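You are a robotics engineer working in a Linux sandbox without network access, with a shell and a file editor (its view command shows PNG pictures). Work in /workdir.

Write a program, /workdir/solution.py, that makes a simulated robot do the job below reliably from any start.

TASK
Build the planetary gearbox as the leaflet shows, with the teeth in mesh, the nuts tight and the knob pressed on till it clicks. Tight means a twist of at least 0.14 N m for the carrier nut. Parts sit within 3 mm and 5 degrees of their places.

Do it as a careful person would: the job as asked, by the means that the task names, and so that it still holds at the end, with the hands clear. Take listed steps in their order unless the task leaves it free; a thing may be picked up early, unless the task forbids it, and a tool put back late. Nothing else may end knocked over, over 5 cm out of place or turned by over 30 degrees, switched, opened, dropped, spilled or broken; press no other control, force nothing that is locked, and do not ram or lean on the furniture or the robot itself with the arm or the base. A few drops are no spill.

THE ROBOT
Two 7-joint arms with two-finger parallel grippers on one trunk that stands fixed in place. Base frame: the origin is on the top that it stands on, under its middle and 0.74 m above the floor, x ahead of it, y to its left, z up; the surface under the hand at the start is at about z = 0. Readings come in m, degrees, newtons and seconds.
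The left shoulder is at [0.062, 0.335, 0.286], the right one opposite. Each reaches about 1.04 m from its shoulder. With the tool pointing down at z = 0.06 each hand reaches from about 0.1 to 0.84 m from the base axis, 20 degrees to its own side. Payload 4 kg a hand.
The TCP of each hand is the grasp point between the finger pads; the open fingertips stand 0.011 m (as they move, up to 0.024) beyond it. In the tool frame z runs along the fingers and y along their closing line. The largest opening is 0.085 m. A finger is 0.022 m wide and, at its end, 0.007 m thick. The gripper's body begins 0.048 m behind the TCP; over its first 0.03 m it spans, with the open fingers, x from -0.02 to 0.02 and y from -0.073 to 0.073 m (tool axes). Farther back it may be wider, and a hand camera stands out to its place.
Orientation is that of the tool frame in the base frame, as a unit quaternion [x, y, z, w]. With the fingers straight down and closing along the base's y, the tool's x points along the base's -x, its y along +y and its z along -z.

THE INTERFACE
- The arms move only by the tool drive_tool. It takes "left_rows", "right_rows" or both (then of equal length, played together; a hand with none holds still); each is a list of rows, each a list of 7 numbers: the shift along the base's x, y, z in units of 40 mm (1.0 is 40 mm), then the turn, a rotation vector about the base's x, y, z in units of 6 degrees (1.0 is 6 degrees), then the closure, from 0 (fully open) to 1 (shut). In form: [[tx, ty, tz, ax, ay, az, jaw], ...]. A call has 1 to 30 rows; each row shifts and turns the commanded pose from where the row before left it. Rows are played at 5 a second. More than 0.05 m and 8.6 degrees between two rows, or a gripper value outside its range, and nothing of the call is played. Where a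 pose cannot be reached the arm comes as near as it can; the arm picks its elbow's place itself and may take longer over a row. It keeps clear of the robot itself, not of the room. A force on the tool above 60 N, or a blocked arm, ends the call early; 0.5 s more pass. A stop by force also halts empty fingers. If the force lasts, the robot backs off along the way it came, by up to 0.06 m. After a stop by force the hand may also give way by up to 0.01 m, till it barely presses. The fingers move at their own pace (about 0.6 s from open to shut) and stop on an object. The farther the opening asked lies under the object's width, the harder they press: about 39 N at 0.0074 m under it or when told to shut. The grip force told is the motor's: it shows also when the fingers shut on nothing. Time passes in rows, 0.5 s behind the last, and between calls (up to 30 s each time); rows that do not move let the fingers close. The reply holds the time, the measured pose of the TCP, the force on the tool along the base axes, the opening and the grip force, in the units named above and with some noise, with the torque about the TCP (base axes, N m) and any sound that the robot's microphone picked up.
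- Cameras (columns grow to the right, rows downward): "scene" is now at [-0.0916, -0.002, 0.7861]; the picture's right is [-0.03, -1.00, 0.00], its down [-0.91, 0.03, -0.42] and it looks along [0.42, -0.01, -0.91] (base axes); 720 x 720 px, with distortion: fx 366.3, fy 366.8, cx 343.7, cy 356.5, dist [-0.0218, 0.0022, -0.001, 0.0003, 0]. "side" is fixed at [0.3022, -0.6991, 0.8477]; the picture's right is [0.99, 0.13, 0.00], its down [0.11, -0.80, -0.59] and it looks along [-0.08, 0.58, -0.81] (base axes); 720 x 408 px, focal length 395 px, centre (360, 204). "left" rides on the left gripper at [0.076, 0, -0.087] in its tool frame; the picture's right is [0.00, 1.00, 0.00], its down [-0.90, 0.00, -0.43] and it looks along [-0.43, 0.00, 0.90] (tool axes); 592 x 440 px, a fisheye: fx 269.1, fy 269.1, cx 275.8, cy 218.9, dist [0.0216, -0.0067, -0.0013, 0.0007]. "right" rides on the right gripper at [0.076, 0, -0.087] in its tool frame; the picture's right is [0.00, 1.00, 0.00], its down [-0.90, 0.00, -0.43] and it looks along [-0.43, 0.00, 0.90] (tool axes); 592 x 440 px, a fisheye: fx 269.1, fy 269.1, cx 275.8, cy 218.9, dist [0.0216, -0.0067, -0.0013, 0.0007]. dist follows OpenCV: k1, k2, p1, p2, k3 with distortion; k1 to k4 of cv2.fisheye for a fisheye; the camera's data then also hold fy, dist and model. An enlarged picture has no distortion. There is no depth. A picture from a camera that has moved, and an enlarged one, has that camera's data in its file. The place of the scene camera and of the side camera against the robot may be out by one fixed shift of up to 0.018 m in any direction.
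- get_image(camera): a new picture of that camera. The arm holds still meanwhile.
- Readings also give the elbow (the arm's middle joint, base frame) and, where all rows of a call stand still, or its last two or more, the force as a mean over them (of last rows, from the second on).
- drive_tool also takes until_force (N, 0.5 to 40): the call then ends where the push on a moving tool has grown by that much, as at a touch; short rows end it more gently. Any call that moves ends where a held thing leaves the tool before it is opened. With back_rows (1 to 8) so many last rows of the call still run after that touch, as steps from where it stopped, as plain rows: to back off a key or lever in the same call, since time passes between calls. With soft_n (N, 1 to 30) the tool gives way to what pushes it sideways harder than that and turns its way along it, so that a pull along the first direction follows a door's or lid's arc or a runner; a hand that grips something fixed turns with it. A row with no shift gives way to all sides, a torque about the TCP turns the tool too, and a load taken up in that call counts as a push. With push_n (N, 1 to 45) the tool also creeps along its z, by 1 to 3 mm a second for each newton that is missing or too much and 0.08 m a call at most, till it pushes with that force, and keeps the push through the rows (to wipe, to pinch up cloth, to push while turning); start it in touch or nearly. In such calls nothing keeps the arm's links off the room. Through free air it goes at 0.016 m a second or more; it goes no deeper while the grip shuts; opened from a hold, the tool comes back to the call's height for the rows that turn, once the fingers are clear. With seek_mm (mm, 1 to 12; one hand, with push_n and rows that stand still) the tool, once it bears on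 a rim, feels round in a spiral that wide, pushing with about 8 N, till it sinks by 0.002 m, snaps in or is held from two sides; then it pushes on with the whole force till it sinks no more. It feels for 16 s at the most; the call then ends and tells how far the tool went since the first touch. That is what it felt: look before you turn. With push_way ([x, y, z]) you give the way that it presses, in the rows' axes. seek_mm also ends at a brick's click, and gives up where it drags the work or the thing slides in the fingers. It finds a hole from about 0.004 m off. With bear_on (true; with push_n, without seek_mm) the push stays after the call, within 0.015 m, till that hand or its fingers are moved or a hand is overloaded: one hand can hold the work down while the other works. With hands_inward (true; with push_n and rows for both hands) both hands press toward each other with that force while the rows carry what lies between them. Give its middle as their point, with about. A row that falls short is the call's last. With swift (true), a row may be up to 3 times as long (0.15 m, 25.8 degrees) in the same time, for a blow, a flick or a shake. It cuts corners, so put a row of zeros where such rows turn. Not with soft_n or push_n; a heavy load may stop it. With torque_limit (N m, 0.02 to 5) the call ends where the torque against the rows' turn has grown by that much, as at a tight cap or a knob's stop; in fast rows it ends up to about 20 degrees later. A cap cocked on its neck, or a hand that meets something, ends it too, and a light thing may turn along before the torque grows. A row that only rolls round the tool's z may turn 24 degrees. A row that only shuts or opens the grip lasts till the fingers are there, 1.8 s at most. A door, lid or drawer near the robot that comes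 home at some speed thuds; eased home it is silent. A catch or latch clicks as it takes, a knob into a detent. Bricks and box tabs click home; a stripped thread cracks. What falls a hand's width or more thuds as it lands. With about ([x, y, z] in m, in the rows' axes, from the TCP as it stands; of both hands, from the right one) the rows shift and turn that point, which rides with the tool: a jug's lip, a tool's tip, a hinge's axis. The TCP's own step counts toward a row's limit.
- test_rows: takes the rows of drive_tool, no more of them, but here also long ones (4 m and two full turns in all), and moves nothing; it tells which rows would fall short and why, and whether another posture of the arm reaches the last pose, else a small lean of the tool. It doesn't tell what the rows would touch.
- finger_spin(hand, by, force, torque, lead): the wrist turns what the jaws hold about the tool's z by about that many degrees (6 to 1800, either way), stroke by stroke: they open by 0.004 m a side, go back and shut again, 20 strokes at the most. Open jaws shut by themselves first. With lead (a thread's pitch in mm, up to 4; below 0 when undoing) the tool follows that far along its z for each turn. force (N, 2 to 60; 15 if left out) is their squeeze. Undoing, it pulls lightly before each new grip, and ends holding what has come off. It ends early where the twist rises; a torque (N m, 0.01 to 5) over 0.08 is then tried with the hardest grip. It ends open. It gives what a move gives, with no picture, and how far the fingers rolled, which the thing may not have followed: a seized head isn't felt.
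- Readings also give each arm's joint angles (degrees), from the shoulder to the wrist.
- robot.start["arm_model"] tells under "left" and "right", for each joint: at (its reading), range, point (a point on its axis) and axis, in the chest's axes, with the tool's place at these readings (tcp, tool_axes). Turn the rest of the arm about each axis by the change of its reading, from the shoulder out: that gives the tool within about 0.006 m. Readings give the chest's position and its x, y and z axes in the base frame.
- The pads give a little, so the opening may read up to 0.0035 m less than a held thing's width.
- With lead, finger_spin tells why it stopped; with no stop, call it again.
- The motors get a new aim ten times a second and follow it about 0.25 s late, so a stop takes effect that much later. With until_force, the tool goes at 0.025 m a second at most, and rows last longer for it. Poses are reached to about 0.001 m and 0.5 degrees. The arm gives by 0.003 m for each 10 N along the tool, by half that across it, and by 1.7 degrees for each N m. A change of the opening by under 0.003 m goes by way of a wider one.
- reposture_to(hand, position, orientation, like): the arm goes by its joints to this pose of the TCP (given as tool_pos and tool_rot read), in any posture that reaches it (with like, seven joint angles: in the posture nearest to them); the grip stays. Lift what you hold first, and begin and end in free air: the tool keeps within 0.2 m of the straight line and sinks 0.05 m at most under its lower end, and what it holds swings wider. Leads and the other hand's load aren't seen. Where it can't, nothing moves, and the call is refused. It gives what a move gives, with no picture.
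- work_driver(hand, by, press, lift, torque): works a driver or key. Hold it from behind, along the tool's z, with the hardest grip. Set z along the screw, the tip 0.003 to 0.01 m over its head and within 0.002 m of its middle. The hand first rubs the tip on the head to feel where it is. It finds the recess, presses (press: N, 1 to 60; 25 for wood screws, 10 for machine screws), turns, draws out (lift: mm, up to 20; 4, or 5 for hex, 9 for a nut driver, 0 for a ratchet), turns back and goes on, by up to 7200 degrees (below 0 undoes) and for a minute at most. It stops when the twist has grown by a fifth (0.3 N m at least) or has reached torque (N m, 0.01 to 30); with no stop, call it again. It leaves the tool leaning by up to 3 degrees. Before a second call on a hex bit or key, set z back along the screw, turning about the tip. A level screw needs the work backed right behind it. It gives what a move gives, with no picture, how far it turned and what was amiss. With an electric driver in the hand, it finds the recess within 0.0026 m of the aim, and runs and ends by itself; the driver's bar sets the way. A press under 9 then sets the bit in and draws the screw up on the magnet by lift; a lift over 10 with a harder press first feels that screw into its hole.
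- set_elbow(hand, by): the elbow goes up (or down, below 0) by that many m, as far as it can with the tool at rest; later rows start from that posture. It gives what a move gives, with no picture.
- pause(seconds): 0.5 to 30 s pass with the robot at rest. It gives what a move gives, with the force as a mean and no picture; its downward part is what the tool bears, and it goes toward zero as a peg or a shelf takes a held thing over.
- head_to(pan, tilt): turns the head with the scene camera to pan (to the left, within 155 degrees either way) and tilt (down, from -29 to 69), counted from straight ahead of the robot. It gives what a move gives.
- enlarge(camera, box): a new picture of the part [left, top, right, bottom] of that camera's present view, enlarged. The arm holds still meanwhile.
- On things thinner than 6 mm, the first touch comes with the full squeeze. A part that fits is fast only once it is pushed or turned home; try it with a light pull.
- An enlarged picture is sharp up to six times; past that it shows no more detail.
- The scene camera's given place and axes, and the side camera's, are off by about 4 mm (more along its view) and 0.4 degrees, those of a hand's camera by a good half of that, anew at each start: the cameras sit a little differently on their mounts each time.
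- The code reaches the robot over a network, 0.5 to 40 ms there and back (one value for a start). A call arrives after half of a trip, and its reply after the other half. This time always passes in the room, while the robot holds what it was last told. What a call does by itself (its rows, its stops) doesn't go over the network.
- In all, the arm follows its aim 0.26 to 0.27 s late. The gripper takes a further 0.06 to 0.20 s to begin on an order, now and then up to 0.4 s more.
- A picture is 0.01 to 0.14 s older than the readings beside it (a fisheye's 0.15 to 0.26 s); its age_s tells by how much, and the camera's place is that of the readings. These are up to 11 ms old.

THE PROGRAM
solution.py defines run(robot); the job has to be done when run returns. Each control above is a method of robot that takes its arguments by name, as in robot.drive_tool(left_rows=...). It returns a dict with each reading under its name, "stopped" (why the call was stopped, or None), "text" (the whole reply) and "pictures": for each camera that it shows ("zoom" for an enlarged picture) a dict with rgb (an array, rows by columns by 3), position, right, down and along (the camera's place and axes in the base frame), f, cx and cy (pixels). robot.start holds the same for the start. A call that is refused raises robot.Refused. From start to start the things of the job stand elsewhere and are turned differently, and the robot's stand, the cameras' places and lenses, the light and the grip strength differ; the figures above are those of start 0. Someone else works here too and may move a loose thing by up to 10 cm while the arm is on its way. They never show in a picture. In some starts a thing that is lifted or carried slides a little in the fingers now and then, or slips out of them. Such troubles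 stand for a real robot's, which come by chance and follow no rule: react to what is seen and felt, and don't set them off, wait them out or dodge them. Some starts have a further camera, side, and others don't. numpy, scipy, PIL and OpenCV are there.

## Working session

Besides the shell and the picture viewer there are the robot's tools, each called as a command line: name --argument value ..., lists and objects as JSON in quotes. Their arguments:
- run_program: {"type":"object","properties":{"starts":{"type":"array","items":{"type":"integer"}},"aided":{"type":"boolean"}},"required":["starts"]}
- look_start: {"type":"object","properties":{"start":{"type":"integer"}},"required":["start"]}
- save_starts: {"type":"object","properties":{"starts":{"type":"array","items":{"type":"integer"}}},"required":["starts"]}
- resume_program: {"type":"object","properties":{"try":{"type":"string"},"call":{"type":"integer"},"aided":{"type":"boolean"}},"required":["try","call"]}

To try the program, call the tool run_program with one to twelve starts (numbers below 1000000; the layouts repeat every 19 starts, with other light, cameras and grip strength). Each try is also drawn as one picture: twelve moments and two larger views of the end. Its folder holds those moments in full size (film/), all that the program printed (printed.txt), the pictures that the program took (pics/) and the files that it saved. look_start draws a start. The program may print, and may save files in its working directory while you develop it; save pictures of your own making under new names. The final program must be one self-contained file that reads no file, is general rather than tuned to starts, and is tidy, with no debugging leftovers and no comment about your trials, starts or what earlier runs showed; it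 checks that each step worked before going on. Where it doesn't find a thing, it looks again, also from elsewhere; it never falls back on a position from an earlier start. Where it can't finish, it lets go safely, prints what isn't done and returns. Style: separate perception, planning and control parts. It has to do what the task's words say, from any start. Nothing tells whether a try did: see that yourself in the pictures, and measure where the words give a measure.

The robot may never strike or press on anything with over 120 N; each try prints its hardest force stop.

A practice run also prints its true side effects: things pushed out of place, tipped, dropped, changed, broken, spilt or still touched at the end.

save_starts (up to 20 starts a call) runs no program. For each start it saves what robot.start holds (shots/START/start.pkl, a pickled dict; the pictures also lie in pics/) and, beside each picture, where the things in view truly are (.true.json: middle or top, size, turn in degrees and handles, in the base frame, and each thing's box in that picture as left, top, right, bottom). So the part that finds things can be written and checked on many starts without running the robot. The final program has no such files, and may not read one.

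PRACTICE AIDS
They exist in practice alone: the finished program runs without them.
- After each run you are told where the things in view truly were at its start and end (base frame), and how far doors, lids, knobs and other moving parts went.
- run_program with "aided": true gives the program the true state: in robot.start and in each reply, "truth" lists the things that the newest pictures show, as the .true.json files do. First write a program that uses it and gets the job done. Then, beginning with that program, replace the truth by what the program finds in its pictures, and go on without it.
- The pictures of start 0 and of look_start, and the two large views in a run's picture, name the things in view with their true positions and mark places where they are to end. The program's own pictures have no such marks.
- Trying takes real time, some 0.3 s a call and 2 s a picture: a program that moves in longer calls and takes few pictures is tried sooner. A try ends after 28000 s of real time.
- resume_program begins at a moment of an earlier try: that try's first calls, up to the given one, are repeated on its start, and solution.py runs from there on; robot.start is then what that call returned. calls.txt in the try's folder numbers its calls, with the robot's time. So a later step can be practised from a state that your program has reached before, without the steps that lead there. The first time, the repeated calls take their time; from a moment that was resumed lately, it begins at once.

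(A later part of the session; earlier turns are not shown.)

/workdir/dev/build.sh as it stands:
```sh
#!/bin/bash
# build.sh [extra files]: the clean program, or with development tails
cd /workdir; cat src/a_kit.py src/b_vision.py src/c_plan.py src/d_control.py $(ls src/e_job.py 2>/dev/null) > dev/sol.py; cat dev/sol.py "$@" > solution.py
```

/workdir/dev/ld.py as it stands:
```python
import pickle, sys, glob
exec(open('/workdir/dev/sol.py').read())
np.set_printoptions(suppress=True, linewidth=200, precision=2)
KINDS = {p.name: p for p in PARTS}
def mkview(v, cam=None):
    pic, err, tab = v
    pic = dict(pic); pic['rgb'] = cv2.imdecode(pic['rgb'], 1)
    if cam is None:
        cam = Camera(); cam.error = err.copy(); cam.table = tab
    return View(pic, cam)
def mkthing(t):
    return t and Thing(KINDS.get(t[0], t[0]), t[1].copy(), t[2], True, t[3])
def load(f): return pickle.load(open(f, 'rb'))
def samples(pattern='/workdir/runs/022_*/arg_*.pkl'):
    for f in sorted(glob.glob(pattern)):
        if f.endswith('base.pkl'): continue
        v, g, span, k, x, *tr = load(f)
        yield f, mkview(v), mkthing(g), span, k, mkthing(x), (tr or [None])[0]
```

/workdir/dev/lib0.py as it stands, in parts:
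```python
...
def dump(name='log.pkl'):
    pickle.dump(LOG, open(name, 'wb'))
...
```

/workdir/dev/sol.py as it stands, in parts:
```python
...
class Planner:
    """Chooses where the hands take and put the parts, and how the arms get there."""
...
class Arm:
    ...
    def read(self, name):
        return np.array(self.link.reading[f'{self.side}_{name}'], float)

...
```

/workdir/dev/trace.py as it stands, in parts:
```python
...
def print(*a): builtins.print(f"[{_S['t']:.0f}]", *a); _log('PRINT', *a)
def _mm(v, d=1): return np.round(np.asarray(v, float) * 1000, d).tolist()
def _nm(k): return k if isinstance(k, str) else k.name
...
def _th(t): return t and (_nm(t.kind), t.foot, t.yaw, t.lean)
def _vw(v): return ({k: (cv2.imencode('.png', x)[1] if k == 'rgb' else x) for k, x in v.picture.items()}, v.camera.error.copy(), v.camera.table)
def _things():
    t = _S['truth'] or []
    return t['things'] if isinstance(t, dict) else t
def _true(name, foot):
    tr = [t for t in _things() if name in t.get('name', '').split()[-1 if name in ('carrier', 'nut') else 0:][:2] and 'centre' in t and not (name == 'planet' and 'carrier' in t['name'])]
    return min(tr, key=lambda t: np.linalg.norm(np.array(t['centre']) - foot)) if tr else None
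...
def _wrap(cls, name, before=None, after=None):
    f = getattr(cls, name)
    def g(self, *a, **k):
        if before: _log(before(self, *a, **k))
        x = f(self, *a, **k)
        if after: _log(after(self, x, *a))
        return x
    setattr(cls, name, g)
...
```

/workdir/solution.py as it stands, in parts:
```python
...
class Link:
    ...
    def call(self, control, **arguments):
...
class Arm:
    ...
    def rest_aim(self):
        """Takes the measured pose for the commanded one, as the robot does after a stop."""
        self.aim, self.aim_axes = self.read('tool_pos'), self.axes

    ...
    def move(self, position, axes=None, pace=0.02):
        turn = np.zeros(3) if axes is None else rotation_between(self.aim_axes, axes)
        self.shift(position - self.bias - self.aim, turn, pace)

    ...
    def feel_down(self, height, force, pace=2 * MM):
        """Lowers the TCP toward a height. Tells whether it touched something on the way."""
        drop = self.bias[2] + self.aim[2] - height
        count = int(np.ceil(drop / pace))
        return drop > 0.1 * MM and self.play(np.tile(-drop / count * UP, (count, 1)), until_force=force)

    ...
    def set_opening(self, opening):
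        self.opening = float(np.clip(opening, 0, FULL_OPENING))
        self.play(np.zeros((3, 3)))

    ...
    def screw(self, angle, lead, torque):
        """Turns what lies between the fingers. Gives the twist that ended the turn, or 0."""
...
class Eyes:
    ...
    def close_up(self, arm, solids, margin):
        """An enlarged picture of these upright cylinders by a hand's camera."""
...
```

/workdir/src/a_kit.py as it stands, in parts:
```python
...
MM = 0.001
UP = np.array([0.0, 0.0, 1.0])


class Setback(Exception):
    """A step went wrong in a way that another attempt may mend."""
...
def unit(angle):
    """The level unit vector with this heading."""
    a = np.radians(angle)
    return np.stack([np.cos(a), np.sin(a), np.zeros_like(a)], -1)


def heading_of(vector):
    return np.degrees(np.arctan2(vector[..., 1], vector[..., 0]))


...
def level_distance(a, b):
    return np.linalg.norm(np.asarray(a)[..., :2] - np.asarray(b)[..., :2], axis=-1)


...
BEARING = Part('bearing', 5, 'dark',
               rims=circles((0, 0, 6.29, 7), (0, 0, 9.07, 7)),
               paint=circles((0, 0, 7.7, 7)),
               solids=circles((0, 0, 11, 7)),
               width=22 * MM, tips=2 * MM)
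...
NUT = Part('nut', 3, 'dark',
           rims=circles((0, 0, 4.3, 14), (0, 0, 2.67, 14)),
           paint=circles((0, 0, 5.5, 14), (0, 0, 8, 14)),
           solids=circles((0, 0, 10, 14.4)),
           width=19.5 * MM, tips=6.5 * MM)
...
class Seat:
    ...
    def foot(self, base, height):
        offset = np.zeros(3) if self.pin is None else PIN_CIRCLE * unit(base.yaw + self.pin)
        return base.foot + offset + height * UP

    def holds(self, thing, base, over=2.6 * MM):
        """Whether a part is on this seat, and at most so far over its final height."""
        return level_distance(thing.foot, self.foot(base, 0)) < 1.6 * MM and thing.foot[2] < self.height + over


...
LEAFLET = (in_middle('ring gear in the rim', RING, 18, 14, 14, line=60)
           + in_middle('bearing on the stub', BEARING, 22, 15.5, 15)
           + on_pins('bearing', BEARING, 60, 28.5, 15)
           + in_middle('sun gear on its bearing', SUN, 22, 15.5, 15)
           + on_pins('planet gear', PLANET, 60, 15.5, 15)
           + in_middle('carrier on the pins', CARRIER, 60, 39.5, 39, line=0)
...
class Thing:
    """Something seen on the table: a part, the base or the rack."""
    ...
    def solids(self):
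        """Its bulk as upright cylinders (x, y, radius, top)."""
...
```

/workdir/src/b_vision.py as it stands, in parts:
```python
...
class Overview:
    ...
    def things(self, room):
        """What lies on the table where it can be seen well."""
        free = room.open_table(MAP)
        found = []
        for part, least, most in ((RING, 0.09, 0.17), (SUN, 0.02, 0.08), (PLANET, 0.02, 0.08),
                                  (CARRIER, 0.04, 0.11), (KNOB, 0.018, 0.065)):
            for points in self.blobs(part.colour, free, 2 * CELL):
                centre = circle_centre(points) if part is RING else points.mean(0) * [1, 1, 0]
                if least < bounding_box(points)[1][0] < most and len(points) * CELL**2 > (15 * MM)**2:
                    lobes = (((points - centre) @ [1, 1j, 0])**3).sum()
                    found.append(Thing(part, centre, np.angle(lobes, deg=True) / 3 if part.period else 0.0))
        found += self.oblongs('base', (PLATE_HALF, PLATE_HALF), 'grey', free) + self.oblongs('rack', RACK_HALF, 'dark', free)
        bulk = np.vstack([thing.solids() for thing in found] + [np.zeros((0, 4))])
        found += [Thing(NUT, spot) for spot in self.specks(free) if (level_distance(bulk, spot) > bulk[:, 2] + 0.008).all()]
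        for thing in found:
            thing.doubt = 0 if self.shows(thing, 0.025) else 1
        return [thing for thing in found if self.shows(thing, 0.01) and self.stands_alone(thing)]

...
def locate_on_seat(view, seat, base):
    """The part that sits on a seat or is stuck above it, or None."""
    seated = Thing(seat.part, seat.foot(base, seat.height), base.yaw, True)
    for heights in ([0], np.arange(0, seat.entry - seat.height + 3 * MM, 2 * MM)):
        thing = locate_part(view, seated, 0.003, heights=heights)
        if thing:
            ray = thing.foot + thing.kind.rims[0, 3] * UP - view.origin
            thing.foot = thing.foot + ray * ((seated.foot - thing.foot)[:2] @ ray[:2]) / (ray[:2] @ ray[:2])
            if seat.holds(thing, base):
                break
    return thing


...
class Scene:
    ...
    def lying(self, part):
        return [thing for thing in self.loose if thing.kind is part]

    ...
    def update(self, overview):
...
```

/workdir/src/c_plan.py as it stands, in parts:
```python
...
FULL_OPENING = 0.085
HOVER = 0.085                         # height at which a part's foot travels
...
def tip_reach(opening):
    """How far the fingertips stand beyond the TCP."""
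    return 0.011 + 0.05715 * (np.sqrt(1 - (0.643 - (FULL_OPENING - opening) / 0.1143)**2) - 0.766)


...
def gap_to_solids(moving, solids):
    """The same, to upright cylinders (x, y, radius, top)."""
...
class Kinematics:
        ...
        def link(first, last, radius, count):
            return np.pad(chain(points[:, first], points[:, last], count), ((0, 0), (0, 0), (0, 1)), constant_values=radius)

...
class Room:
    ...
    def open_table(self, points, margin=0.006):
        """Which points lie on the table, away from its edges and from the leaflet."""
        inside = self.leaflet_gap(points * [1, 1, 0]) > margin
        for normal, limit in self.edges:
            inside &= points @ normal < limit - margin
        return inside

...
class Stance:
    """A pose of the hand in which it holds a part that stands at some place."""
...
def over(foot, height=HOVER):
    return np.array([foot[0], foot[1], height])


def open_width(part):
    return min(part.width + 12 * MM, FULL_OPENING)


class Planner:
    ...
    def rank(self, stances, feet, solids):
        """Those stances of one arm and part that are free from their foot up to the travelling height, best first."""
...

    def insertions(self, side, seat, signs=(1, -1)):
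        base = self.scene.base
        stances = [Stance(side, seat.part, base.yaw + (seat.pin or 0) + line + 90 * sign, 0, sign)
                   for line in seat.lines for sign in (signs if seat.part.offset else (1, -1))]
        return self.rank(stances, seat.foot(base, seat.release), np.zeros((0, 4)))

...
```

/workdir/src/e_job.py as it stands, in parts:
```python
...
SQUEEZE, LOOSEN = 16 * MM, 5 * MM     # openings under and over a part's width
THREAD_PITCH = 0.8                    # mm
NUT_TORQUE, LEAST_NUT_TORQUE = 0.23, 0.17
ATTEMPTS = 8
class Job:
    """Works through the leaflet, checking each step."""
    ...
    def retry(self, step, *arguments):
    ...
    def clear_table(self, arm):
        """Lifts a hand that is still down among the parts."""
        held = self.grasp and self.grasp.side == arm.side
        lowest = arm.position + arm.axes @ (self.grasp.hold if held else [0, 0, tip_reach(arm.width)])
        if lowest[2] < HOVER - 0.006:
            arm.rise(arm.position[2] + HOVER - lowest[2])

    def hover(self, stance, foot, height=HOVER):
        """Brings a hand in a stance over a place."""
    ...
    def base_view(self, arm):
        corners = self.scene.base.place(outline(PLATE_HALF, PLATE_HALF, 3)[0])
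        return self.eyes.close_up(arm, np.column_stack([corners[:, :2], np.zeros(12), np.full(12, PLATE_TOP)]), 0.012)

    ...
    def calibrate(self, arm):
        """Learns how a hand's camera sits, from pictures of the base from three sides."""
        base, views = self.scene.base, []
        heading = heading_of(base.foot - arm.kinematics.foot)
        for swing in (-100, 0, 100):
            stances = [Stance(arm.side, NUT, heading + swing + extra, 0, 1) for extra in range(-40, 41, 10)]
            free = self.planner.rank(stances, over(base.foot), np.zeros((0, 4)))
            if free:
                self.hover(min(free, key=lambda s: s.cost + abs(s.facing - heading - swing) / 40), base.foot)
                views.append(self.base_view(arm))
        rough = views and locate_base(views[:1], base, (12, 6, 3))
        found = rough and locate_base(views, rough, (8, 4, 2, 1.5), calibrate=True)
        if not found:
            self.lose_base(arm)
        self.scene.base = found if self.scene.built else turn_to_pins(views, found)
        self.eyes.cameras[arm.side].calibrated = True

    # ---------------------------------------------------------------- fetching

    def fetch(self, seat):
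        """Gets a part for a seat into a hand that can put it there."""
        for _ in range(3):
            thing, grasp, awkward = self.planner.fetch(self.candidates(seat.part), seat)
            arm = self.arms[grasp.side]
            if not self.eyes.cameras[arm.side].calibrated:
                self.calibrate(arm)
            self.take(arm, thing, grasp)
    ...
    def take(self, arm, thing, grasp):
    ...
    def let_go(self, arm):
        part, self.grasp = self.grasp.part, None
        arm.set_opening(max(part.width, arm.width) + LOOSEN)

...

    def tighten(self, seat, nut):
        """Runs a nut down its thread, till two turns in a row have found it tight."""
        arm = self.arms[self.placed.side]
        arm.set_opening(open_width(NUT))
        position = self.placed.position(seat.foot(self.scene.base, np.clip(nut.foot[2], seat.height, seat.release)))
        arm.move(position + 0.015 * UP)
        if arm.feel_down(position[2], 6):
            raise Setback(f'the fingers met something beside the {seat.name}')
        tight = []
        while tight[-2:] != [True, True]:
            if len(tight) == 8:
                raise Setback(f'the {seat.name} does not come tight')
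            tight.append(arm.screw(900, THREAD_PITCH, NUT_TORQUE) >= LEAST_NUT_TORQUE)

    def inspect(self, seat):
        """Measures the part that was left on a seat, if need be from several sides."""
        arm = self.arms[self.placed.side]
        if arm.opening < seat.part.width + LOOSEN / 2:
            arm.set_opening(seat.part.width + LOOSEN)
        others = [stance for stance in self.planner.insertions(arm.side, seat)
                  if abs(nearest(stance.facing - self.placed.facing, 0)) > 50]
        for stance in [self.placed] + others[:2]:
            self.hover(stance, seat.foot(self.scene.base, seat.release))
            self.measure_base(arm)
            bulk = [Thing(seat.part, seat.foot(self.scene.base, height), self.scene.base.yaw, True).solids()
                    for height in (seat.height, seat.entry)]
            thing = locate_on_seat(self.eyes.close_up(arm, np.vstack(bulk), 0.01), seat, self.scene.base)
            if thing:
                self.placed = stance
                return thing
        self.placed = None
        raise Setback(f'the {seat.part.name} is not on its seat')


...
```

View /workdir/pics/s.png

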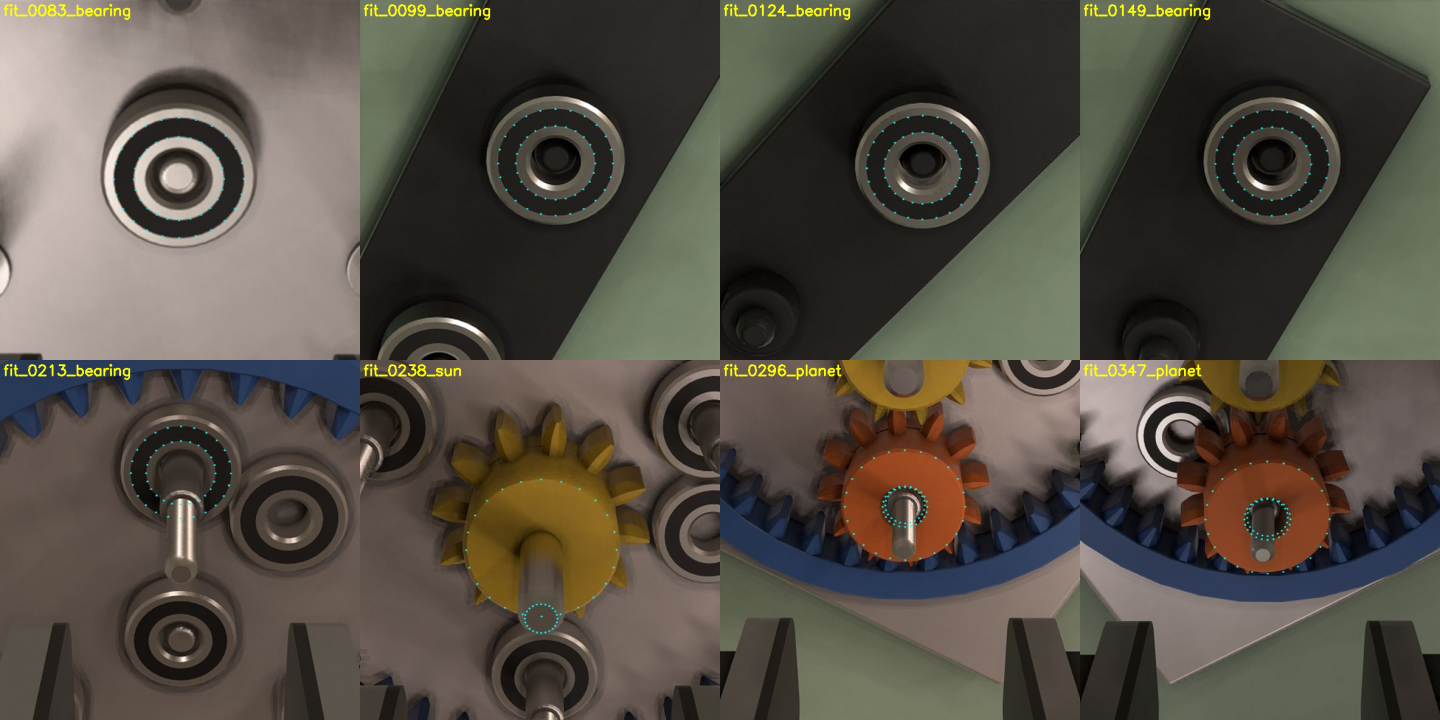

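```bash
cd /workdir; python3 - <<'E' | cut -c1-700
exec(open('dev/ld.py').read())
for n in ('0416','0496'):
    print(load(f'runs/025_start42/arg_{n}_nut.pkl')[-1])
import collections
E
grep -h -E 'FIT' runs/025_*/log.txt | grep -v None | awk '{name=$2; span=$4; s=$(NF-1); k=name" "span; n[k]++; v[k]=v[k]" "s} END {for (k in n) print k, n[k], v[k]}' | python3 -c "
import sys,numpy as np
for l in sorted(sys.stdin):
    a=l.split(); v=np.sort(np.array(a[3:],float)); print(a[:3], v[:7].tolist(), np.median(v))
"; python3 -c "
import json;d=json.load(open('/workdir/shots/0/pics/'+sorted(__import__('os').listdir('/workdir/shots/0/pics'))[2]));print(str(d)[:100])"; ls shots/0/pics
```

```text
{'name': 'carrier nut', 'centre': [0.337, -0.457, 0.01], 'size': [0.02, 0.02, 0.014], 'yaw': 166.0, 'tilt': 90, 'foot_top_z': [-0.004, 0.024]}
{'name': 'carrier nut', 'centre': [0.328, -0.33, 0.007], 'size': [0.02, 0.02, 0.014], 'yaw': -158.0, 'tilt': 180, 'foot_top_z': [0.0, 0.014]}
['bearing', '0.003', '56'] [0.62, 0.8, 0.82, 0.82, 0.83, 0.83, 0.84] 0.88
['bearing', '0.005', '56'] [0.96, 0.96, 0.96, 0.97, 0.97, 0.97, 0.97] 0.99
['bearing', '0.014', '66'] [0.87, 0.88, 0.92, 0.95, 0.95, 0.95, 0.95] 0.975
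['carrier', '0.003', '10'] [0.44, 0.47, 0.51, 0.54, 0.55, 0.55, 0.56] 0.55
['carrier', '0.005', '10'] [0.52, 0.63, 0.68, 0.68, 0.68, 0.71, 0.74] 0.6950000000000001
['carrier', '0.022', '11'] [0.45, 0.47, 0.49, 0.61, 0.62, 0.62, 0.65] 0.62
['knob', '0.003', '8'] [0.63, 0.75, 0.78, 0.8, 0.81, 0.82, 0.82] 0.805
['knob', '0.005', '8'] [0.66, 0.71, 0.72, 0.73, 0.74, 0.78, 0.79] 0.735
['knob', '0.022', '10'] [0.51, 0.55, 0.62, 0.63, 0.64, 0.68, 0.7] 0.66
['nut', '0.003', '90'] [0.42, 0.43, 0.47, 0.51, 0.52, 0.53, 0.54] 0.74
['nut', '0.005', '31'] [0.52, 0.55, 0.56, 0.62, 0.63, 0.65, 0.66] 0.81
['nut', '0.022', '39'] [0.37, 0.4, 0.43, 0.44, 0.47, 0.57, 0.63] 0.79
['planet', '0.003', '46'] [0.28, 0.34, 0.38, 0.39, 0.39, 0.41, 0.42] 0.525
['planet', '0.005', '42'] [0.69, 0.69, 0.69, 0.73, 0.73, 0.76, 0.77] 0.85
['planet', '0.022', '54'] [0.5, 0.52, 0.54, 0.56, 0.56, 0.56, 0.56] 0.67
['ring', '0.003', '12'] [0.56, 0.6, 0.68, 0.68, 0.7, 0.71, 0.72] 0.715
['ring', '0.005', '12'] [0.57, 0.61, 0.65, 0.65, 0.67, 0.67, 0.68] 0.675
['ring', '0.022', '19'] [0.55, 0.6, 0.63, 0.64, 0.65, 0.65, 0.67] 0.7
['sun', '0.003', '12'] [0.74, 0.75, 0.75, 0.76, 0.78, 0.8, 0.81] 0.805
['sun', '0.005', '12'] [0.82, 0.82, 0.87, 0.88, 0.88, 0.89, 0.89] 0.89
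['sun', '0.022', '13'] [0.67, 0.69, 0.7, 0.72, 0.72, 0.74, 0.74] 0.74
{'time_s': 0.0, 'things': [{'name': 'gearbox base', 'centre': [0.264, -0.051, 0.03], 'size': [0.152,
000_left.json
000_left.png
000_left.true.json
000_right.json
000_right.png
000_right.true.json
000_scene.json
000_scene.png
000_scene.true.json
000_side.json
000_side.png
000_side.true.json
```

```bash
cd /workdir
for s in 51 42 44; do echo "-- $s"; grep -B3 -E 'finger' runs/025_start$s/log.txt | grep -E "finger|until_force': 6" | sed -E 's/ n[0-9]+ d\[0.0, 0.0, 0.0\] r0(.0)? //; s/\{[^}]*\}//; s/q\[[^]]*\]//; s/F\[[^]]*\]//; s/, / /g' | cut -c1-200 | head -9; done
```

```text
-- 51
PRINT Trying again: the fingers met something beside the ring gear
  #388 t633.2 drive_ r n8 d[0.0 0.0 -15.0] r0.0  p[203.0 68.7 81.8] w32.2  
  #389 t694.1 finger r p[202.5 68.3 79.5] w30.9   fingers rolled: 860.0 strokes: 6
  #390 t764.4 finger r p[201.8 68.4 78.3] w30.0   fingers rolled: 900.0 strokes: 6
  #391 t815.6 finger r p[201.6 68.5 77.4] w30.0   fingers rolled: 418.0 strokes: 5 stopped: it turns too hard or the strokes slip at about 0.22 N m
  #392 t879.1 finger r p[201.3 68.5 77.9] w30.7   fingers rolled: 538.0 strokes: 6
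  #393 t925.2 finger r p[200.9 68.5 79.9] w30.1   fingers rolled: 323.0 strokes: 5 stopped: it turns too hard or the strokes slip at about 0.22 N m
  #394 t979.0 finger r p[200.6 67.9 84.1] w0.1   fingers rolled: 434.0 strokes: 4 stopped: the grip shut on nothing
PRINT Trying again: the fingers could not turn: the grip shut on nothing
-- 42
PRINT Trying again: the fingers did not close on the bearing
PRINT Trying again: the fingers did not close on the planet gear
PRINT Trying again: the planet gear slipped out of the fingers
PRINT Trying again: the nut slipped out of the fingers
PRINT Trying again: the fingers did not close on the nut
PRINT Trying again: the nut slipped out of the fingers
  #478 t759.5 drive_ r n8 d[0.0 0.0 -15.0] r0.0  p[328.6 -103.4 80.2] w31.5  
  #479 t821.1 finger r p[328.1 -103.1 78.4] w31.5   fingers rolled: 900.0 strokes: 6
  #480 t882.3 finger r p[327.4 -103.5 76.8] w31.5   fingers rolled: 900.0 strokes: 6
-- 44
  #329 t510.1 drive_ l n8 d[0.0 0.0 -15.0] r0.0  p[305.9 123.3 80.3] w31.8  
  #330 t572.2 finger l p[305.0 122.6 79.0] w31.0   fingers rolled: 900.0 strokes: 6
  #331 t642.2 finger l p[305.3 122.5 77.4] w29.8   fingers rolled: 900.0 strokes: 6
  #332 t684.5 finger l p[305.7 122.4 76.5] w30.1   fingers rolled: 360.0 strokes: 4 stopped: the twist at the wrist rose to the torque asked for
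  #333 t705.5 finger l p[305.6 123.2 76.5] w29.9   fingers rolled: 1.0 strokes: 2 stopped: the twist at the wrist rose to the torque asked for
  #369 t754.2 drive_ r n8 d[0.0 0.0 -15.0] r0.0  p[289.6 183.3 81.7] w31.4  
  #370 t815.9 finger r p[289.6 183.5 80.0] w29.8   fingers rolled: 900.0 strokes: 6
  #371 t886.7 finger r p[289.9 183.5 79.1] w29.8   fingers rolled: 900.0 strokes: 6
  #372 t926.2 finger r p[289.1 182.7 77.9] w30.2   fingers rolled: 351.0 strokes: 4 stopped: the twist at the wrist rose to the torque asked for
```

```bash
cd /workdir; cp -r src src_025; python3 - <<'E'
import re
def sub(path, old, new, count=1):
    s = open(path).read(); assert s.count(old) >= 1, (path, old[:60]); open(path, 'w').write(s.replace(old, new, count))
P='src/c_plan.py'; J='src/e_job.py'
sub(P, '''    def insertions(self, side, seat, signs=(1, -1)):''', '''    def outlooks(self, side, foot, tilts=(0,)):
        """Stances over a place from which a hand's camera sees it from up to three sides. The first tilt is the best."""
        found = []
        for middle in heading_of(foot - self.arms[side].kinematics.foot) + np.array([-100, 0, 100]):
            stances = [Stance(side, NUT, middle + extra, tilt, 1) for extra in range(-40, 41, 10) for tilt in tilts]
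            if free := self.rank(stances, over(foot), NOTHING):
                found.append(min(free, key=lambda s: s.cost + abs(s.facing - middle) / 40 + 1.5 * tilts.index(s.tilt)))
        return found

    def insertions(self, side, seat, signs=(1, -1)):''')
sub(P, "seat.release), np.zeros((0, 4)))", "seat.release), NOTHING)")
sub('src/a_kit.py', "UP = np.array([0.0, 0.0, 1.0])\n", "UP = np.array([0.0, 0.0, 1.0])\nNOTHING = np.zeros((0, 4))            # an empty set of spheres or cylinders\n")
s=open('src/b_vision.py').read().replace('[np.zeros((0, 4))]','[NOTHING]'); open('src/b_vision.py','w').write(s)
sub(J, '''        heading = heading_of(base.foot - arm.kinematics.foot)
        for swing in (-100, 0, 100):
            stances = [Stance(arm.side, NUT, heading + swing + extra, 0, 1) for extra in range(-40, 41, 10)]
            free = self.planner.rank(stances, over(base.foot), np.zeros((0, 4)))
            if free:
                self.hover(min(free, key=lambda s: s.cost + abs(s.facing - heading - swing) / 40), base.foot)
                views.append(self.base_view(arm))
''', '''        for stance in self.planner.outlooks(arm.side, base.foot):
            self.hover(stance, base.foot)
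            views.append(self.base_view(arm))
''')
sub(J, '''    # ---------------------------------------------------------------- fetching
''', '''    def views_of(self, place, span):
        """Pictures of a place from several sides."""
        options = [self.planner.outlooks(side, place, (-20, 0, 25, 50)) for side in self.arms]
        stances = min(options, key=lambda stances: sum(min(stance.cost, 5) - 8 for stance in stances))
        if not stances:
            raise Setback('neither hand gets a close look')
        arm, views = self.arms[stances[0].side], []
        if not self.eyes.cameras[arm.side].calibrated:
            self.calibrate(arm)
        arm.set_opening(FULL_OPENING)
        for stance in stances:
            self.hover(stance, place)
            views.append(self.eyes.close_up(arm, np.array([[*place[:2], span, height] for height in (0, 0.05)]), 0))
        return views

    # ---------------------------------------------------------------- fetching
''')
# tighten and touch
sub(J, "NUT_TORQUE, LEAST_NUT_TORQUE = 0.23, 0.17", "NUT_TORQUE, LEAST_NUT_TORQUE = 0.2, 0.16")
a=open(J).read(); i=a.index('    def tighten('); j=a.index('    def inspect(')
a=a[:i]+'''    def tighten(self, seat, nut):
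        """Runs a nut down its thread, till it has twice been found tight."""
        arm, height, verdicts = self.arms[self.placed.side], min(nut.foot[2], seat.release), 0
        arm.set_opening(open_width(NUT))
        for _ in range(7):
            position = self.placed.position(seat.foot(self.scene.base, max(height, seat.height + 0.5 * MM)))
            arm.move(np.append(position[:2], max(arm.position[2], position[2])))
            if arm.feel_down(position[2], 6):
                raise Setback(f'the fingers met something beside the {seat.name}')
            verdicts += arm.screw(900, THREAD_PITCH, NUT_TORQUE) >= LEAST_NUT_TORQUE
            if verdicts == 2:
                return
            height -= 900 / 360 * THREAD_PITCH * MM
        raise Setback(f'the {seat.name} does not come tight')

    def feel_height(self, arm, seat):
        """The height of the foot of a round part on its seat, by a touch on its top to both sides of the pin."""
        arm.set_opening(STRADDLE)
        reach = seat.part.paint[:, 3].max() + tip_reach(STRADDLE)
        arm.move(seat.foot(self.scene.base, seat.entry + reach + 4 * MM))
        arm.feel_down(seat.height + reach - 4 * MM, 3)
        height = arm.position[2] - reach
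        self.clear_table(arm)
        return height

'''+a[j:]
open(J,'w').write(a)
sub(J, '''            if thing:
                self.placed = stance
''', '''            if thing:
                self.placed = stance
                if not seat.part.offset and seat.holds(thing, self.scene.base, over=HOVER):
                    thing.foot[2] = self.feel_height(arm, seat)
''')
sub(J, "THREAD_PITCH = 0.8 ", "STRADDLE = 12.5 * MM                  # an opening that clears a pin\nTHREAD_PITCH = 0.8 ")
E
cat >> dev/trace.py <<'E'
_wrap(Job, 'feel_height', after=lambda j, x, arm, seat: f"  TOUCH {seat.name} {1000 * (x - seat.height):.1f}")
E
cat > dev/drop.py <<'E'

# ---- dataset of dropped parts
_rng = np.random.default_rng(int(time.time() * 1e6) % 2**32 + os.getpid())
def _all_true(job):
    r = job.link.call('get_image', camera='scene')
    return {k: t for k, t in enumerate(_things())}
def _study_run(self):
    self.retry(self.survey)
    stage = int(_rng.choice([1, 3, 4, 6, 8, 10, 10]))
    for seat in LEAFLET[:stage]: self.retry(self.build, seat)
    dropped, on_base = [], set()
    rest = LEAFLET[stage:]
    for n, seat in enumerate(rest):
        part = seat.part
        try:
            things = [t for t in self.scene.lying(part) if t.doubt < 2]
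            thing, grasp, _ = self.planner.fetch(things, seat); arm = self.arms[grasp.side]
            if not self.eyes.cameras[arm.side].calibrated: self.calibrate(arm)
            self.take(arm, thing, grasp)
            u = _rng.random()
            for _ in range(60):
                if u < .55 and part not in on_base and len(on_base) < 3: where = 'base'; p = self.scene.base.foot + _rng.uniform(.005, .075) * unit(_rng.uniform(0, 360))
                elif u > .85 and part in (BEARING, NUT): where = 'rack'; p = self.scene.rack.place(np.array([_rng.uniform(-.1, .1), _rng.uniform(-.02, .02), 0]))
                else:
                    where = 'table'; p = self.scene.base.foot + _rng.uniform(.15, .35) * unit(_rng.uniform(0, 360))
                    if not self.scene.room.open_table(p, .1) or gap_to_solids(np.append(p, 0)[None, None], self.scene.solids())[0] < .05 or any(level_distance(p, q) < .08 for q in dropped): continue
                st = self.planner.rank([Stance(grasp.side, part, f, grasp.tilt, grasp.sign) for f in range(0, 360, 30)], over(p), NOTHING)
                if st: break
                u = _rng.random()
            if where == 'base': on_base.add(part)
            self.hover(st[0], p)
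            before = _all_true(self)
            v = unit(_rng.uniform(0, 360)) * _rng.uniform(0, .025); c = 1 - arm.opening / .085; o = 1 - (part.width + .004) / .085
            rows = [[*(-v / .04), 0, 0, 0, c]] * 3 + [[*(v / .04), 0, 0, 0, k] for k in (c, o, o, o, o, o)]
            self.grasp = None; arm.opening = part.width + .004
            self.link.call('drive_tool', **{f'{arm.side}_rows': rows}); arm.rest_aim(); self.link.call('pause', seconds=2)
            seen = {}
            for cam in (arm.side, 'scene'):
                self.link.call('get_image', camera=cam); seen.update({tuple(t['centre']): t for t in _things() if 'centre' in t})
            name = _nm(part).split()[0]; _S['truth'] = list(seen.values())
            old = [t.foot for t in self.scene.lying(part)] + [s.foot(self.scene.base, s.height) for s in self.scene.built if s.part is part] + dropped
            _S['truth'] = [t for t in _S['truth'] if all(level_distance(t['centre'], q) > .006 for q in old)]
            tr = _true(name, p)
            print('DROP', name, where, tr and (_mm(np.array(tr['centre']) - p, 0), tr['tilt']))
            if not tr: continue
            c = np.array(tr['centre']); dropped.append(c)
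            known = [_th(t) for t in (self.scene.base, self.scene.rack, *self.scene.loose)] + [_th(Thing(s.part, s.foot(self.scene.base, s.height), self.scene.base.yaw)) for s in self.scene.built]
            for tag, place, span in [('near', c + _rng.normal(0, .006, 3), part.radius + .03)] + ([('wide', self.scene.base.foot if where == 'base' else c + _rng.normal(0, .03, 3), .11)] if where != 'table' or _rng.random() < .3 else []):
                views = self.views_of(place * [1, 1, 0], span)
                pickle.dump(dict(views=[_vw(v) for v in views], part=part.name, where=where, place=place * [1, 1, 0], span=span, true=_true(name, c), known=known, all=_things(), stage=stage), open(f"drop_{n:02d}_{name}_{tag}.pkl", 'wb'))
        except Setback as e:
            print('skip', e)
            if self.grasp: self.let_go(self.arms[self.grasp.side])
Job.run = _study_run
E
dev/build.sh dev/trace.py dev/drop.py; python3 -c "import ast;ast.parse(open('solution.py').read())"
```

```text
(no output)
```

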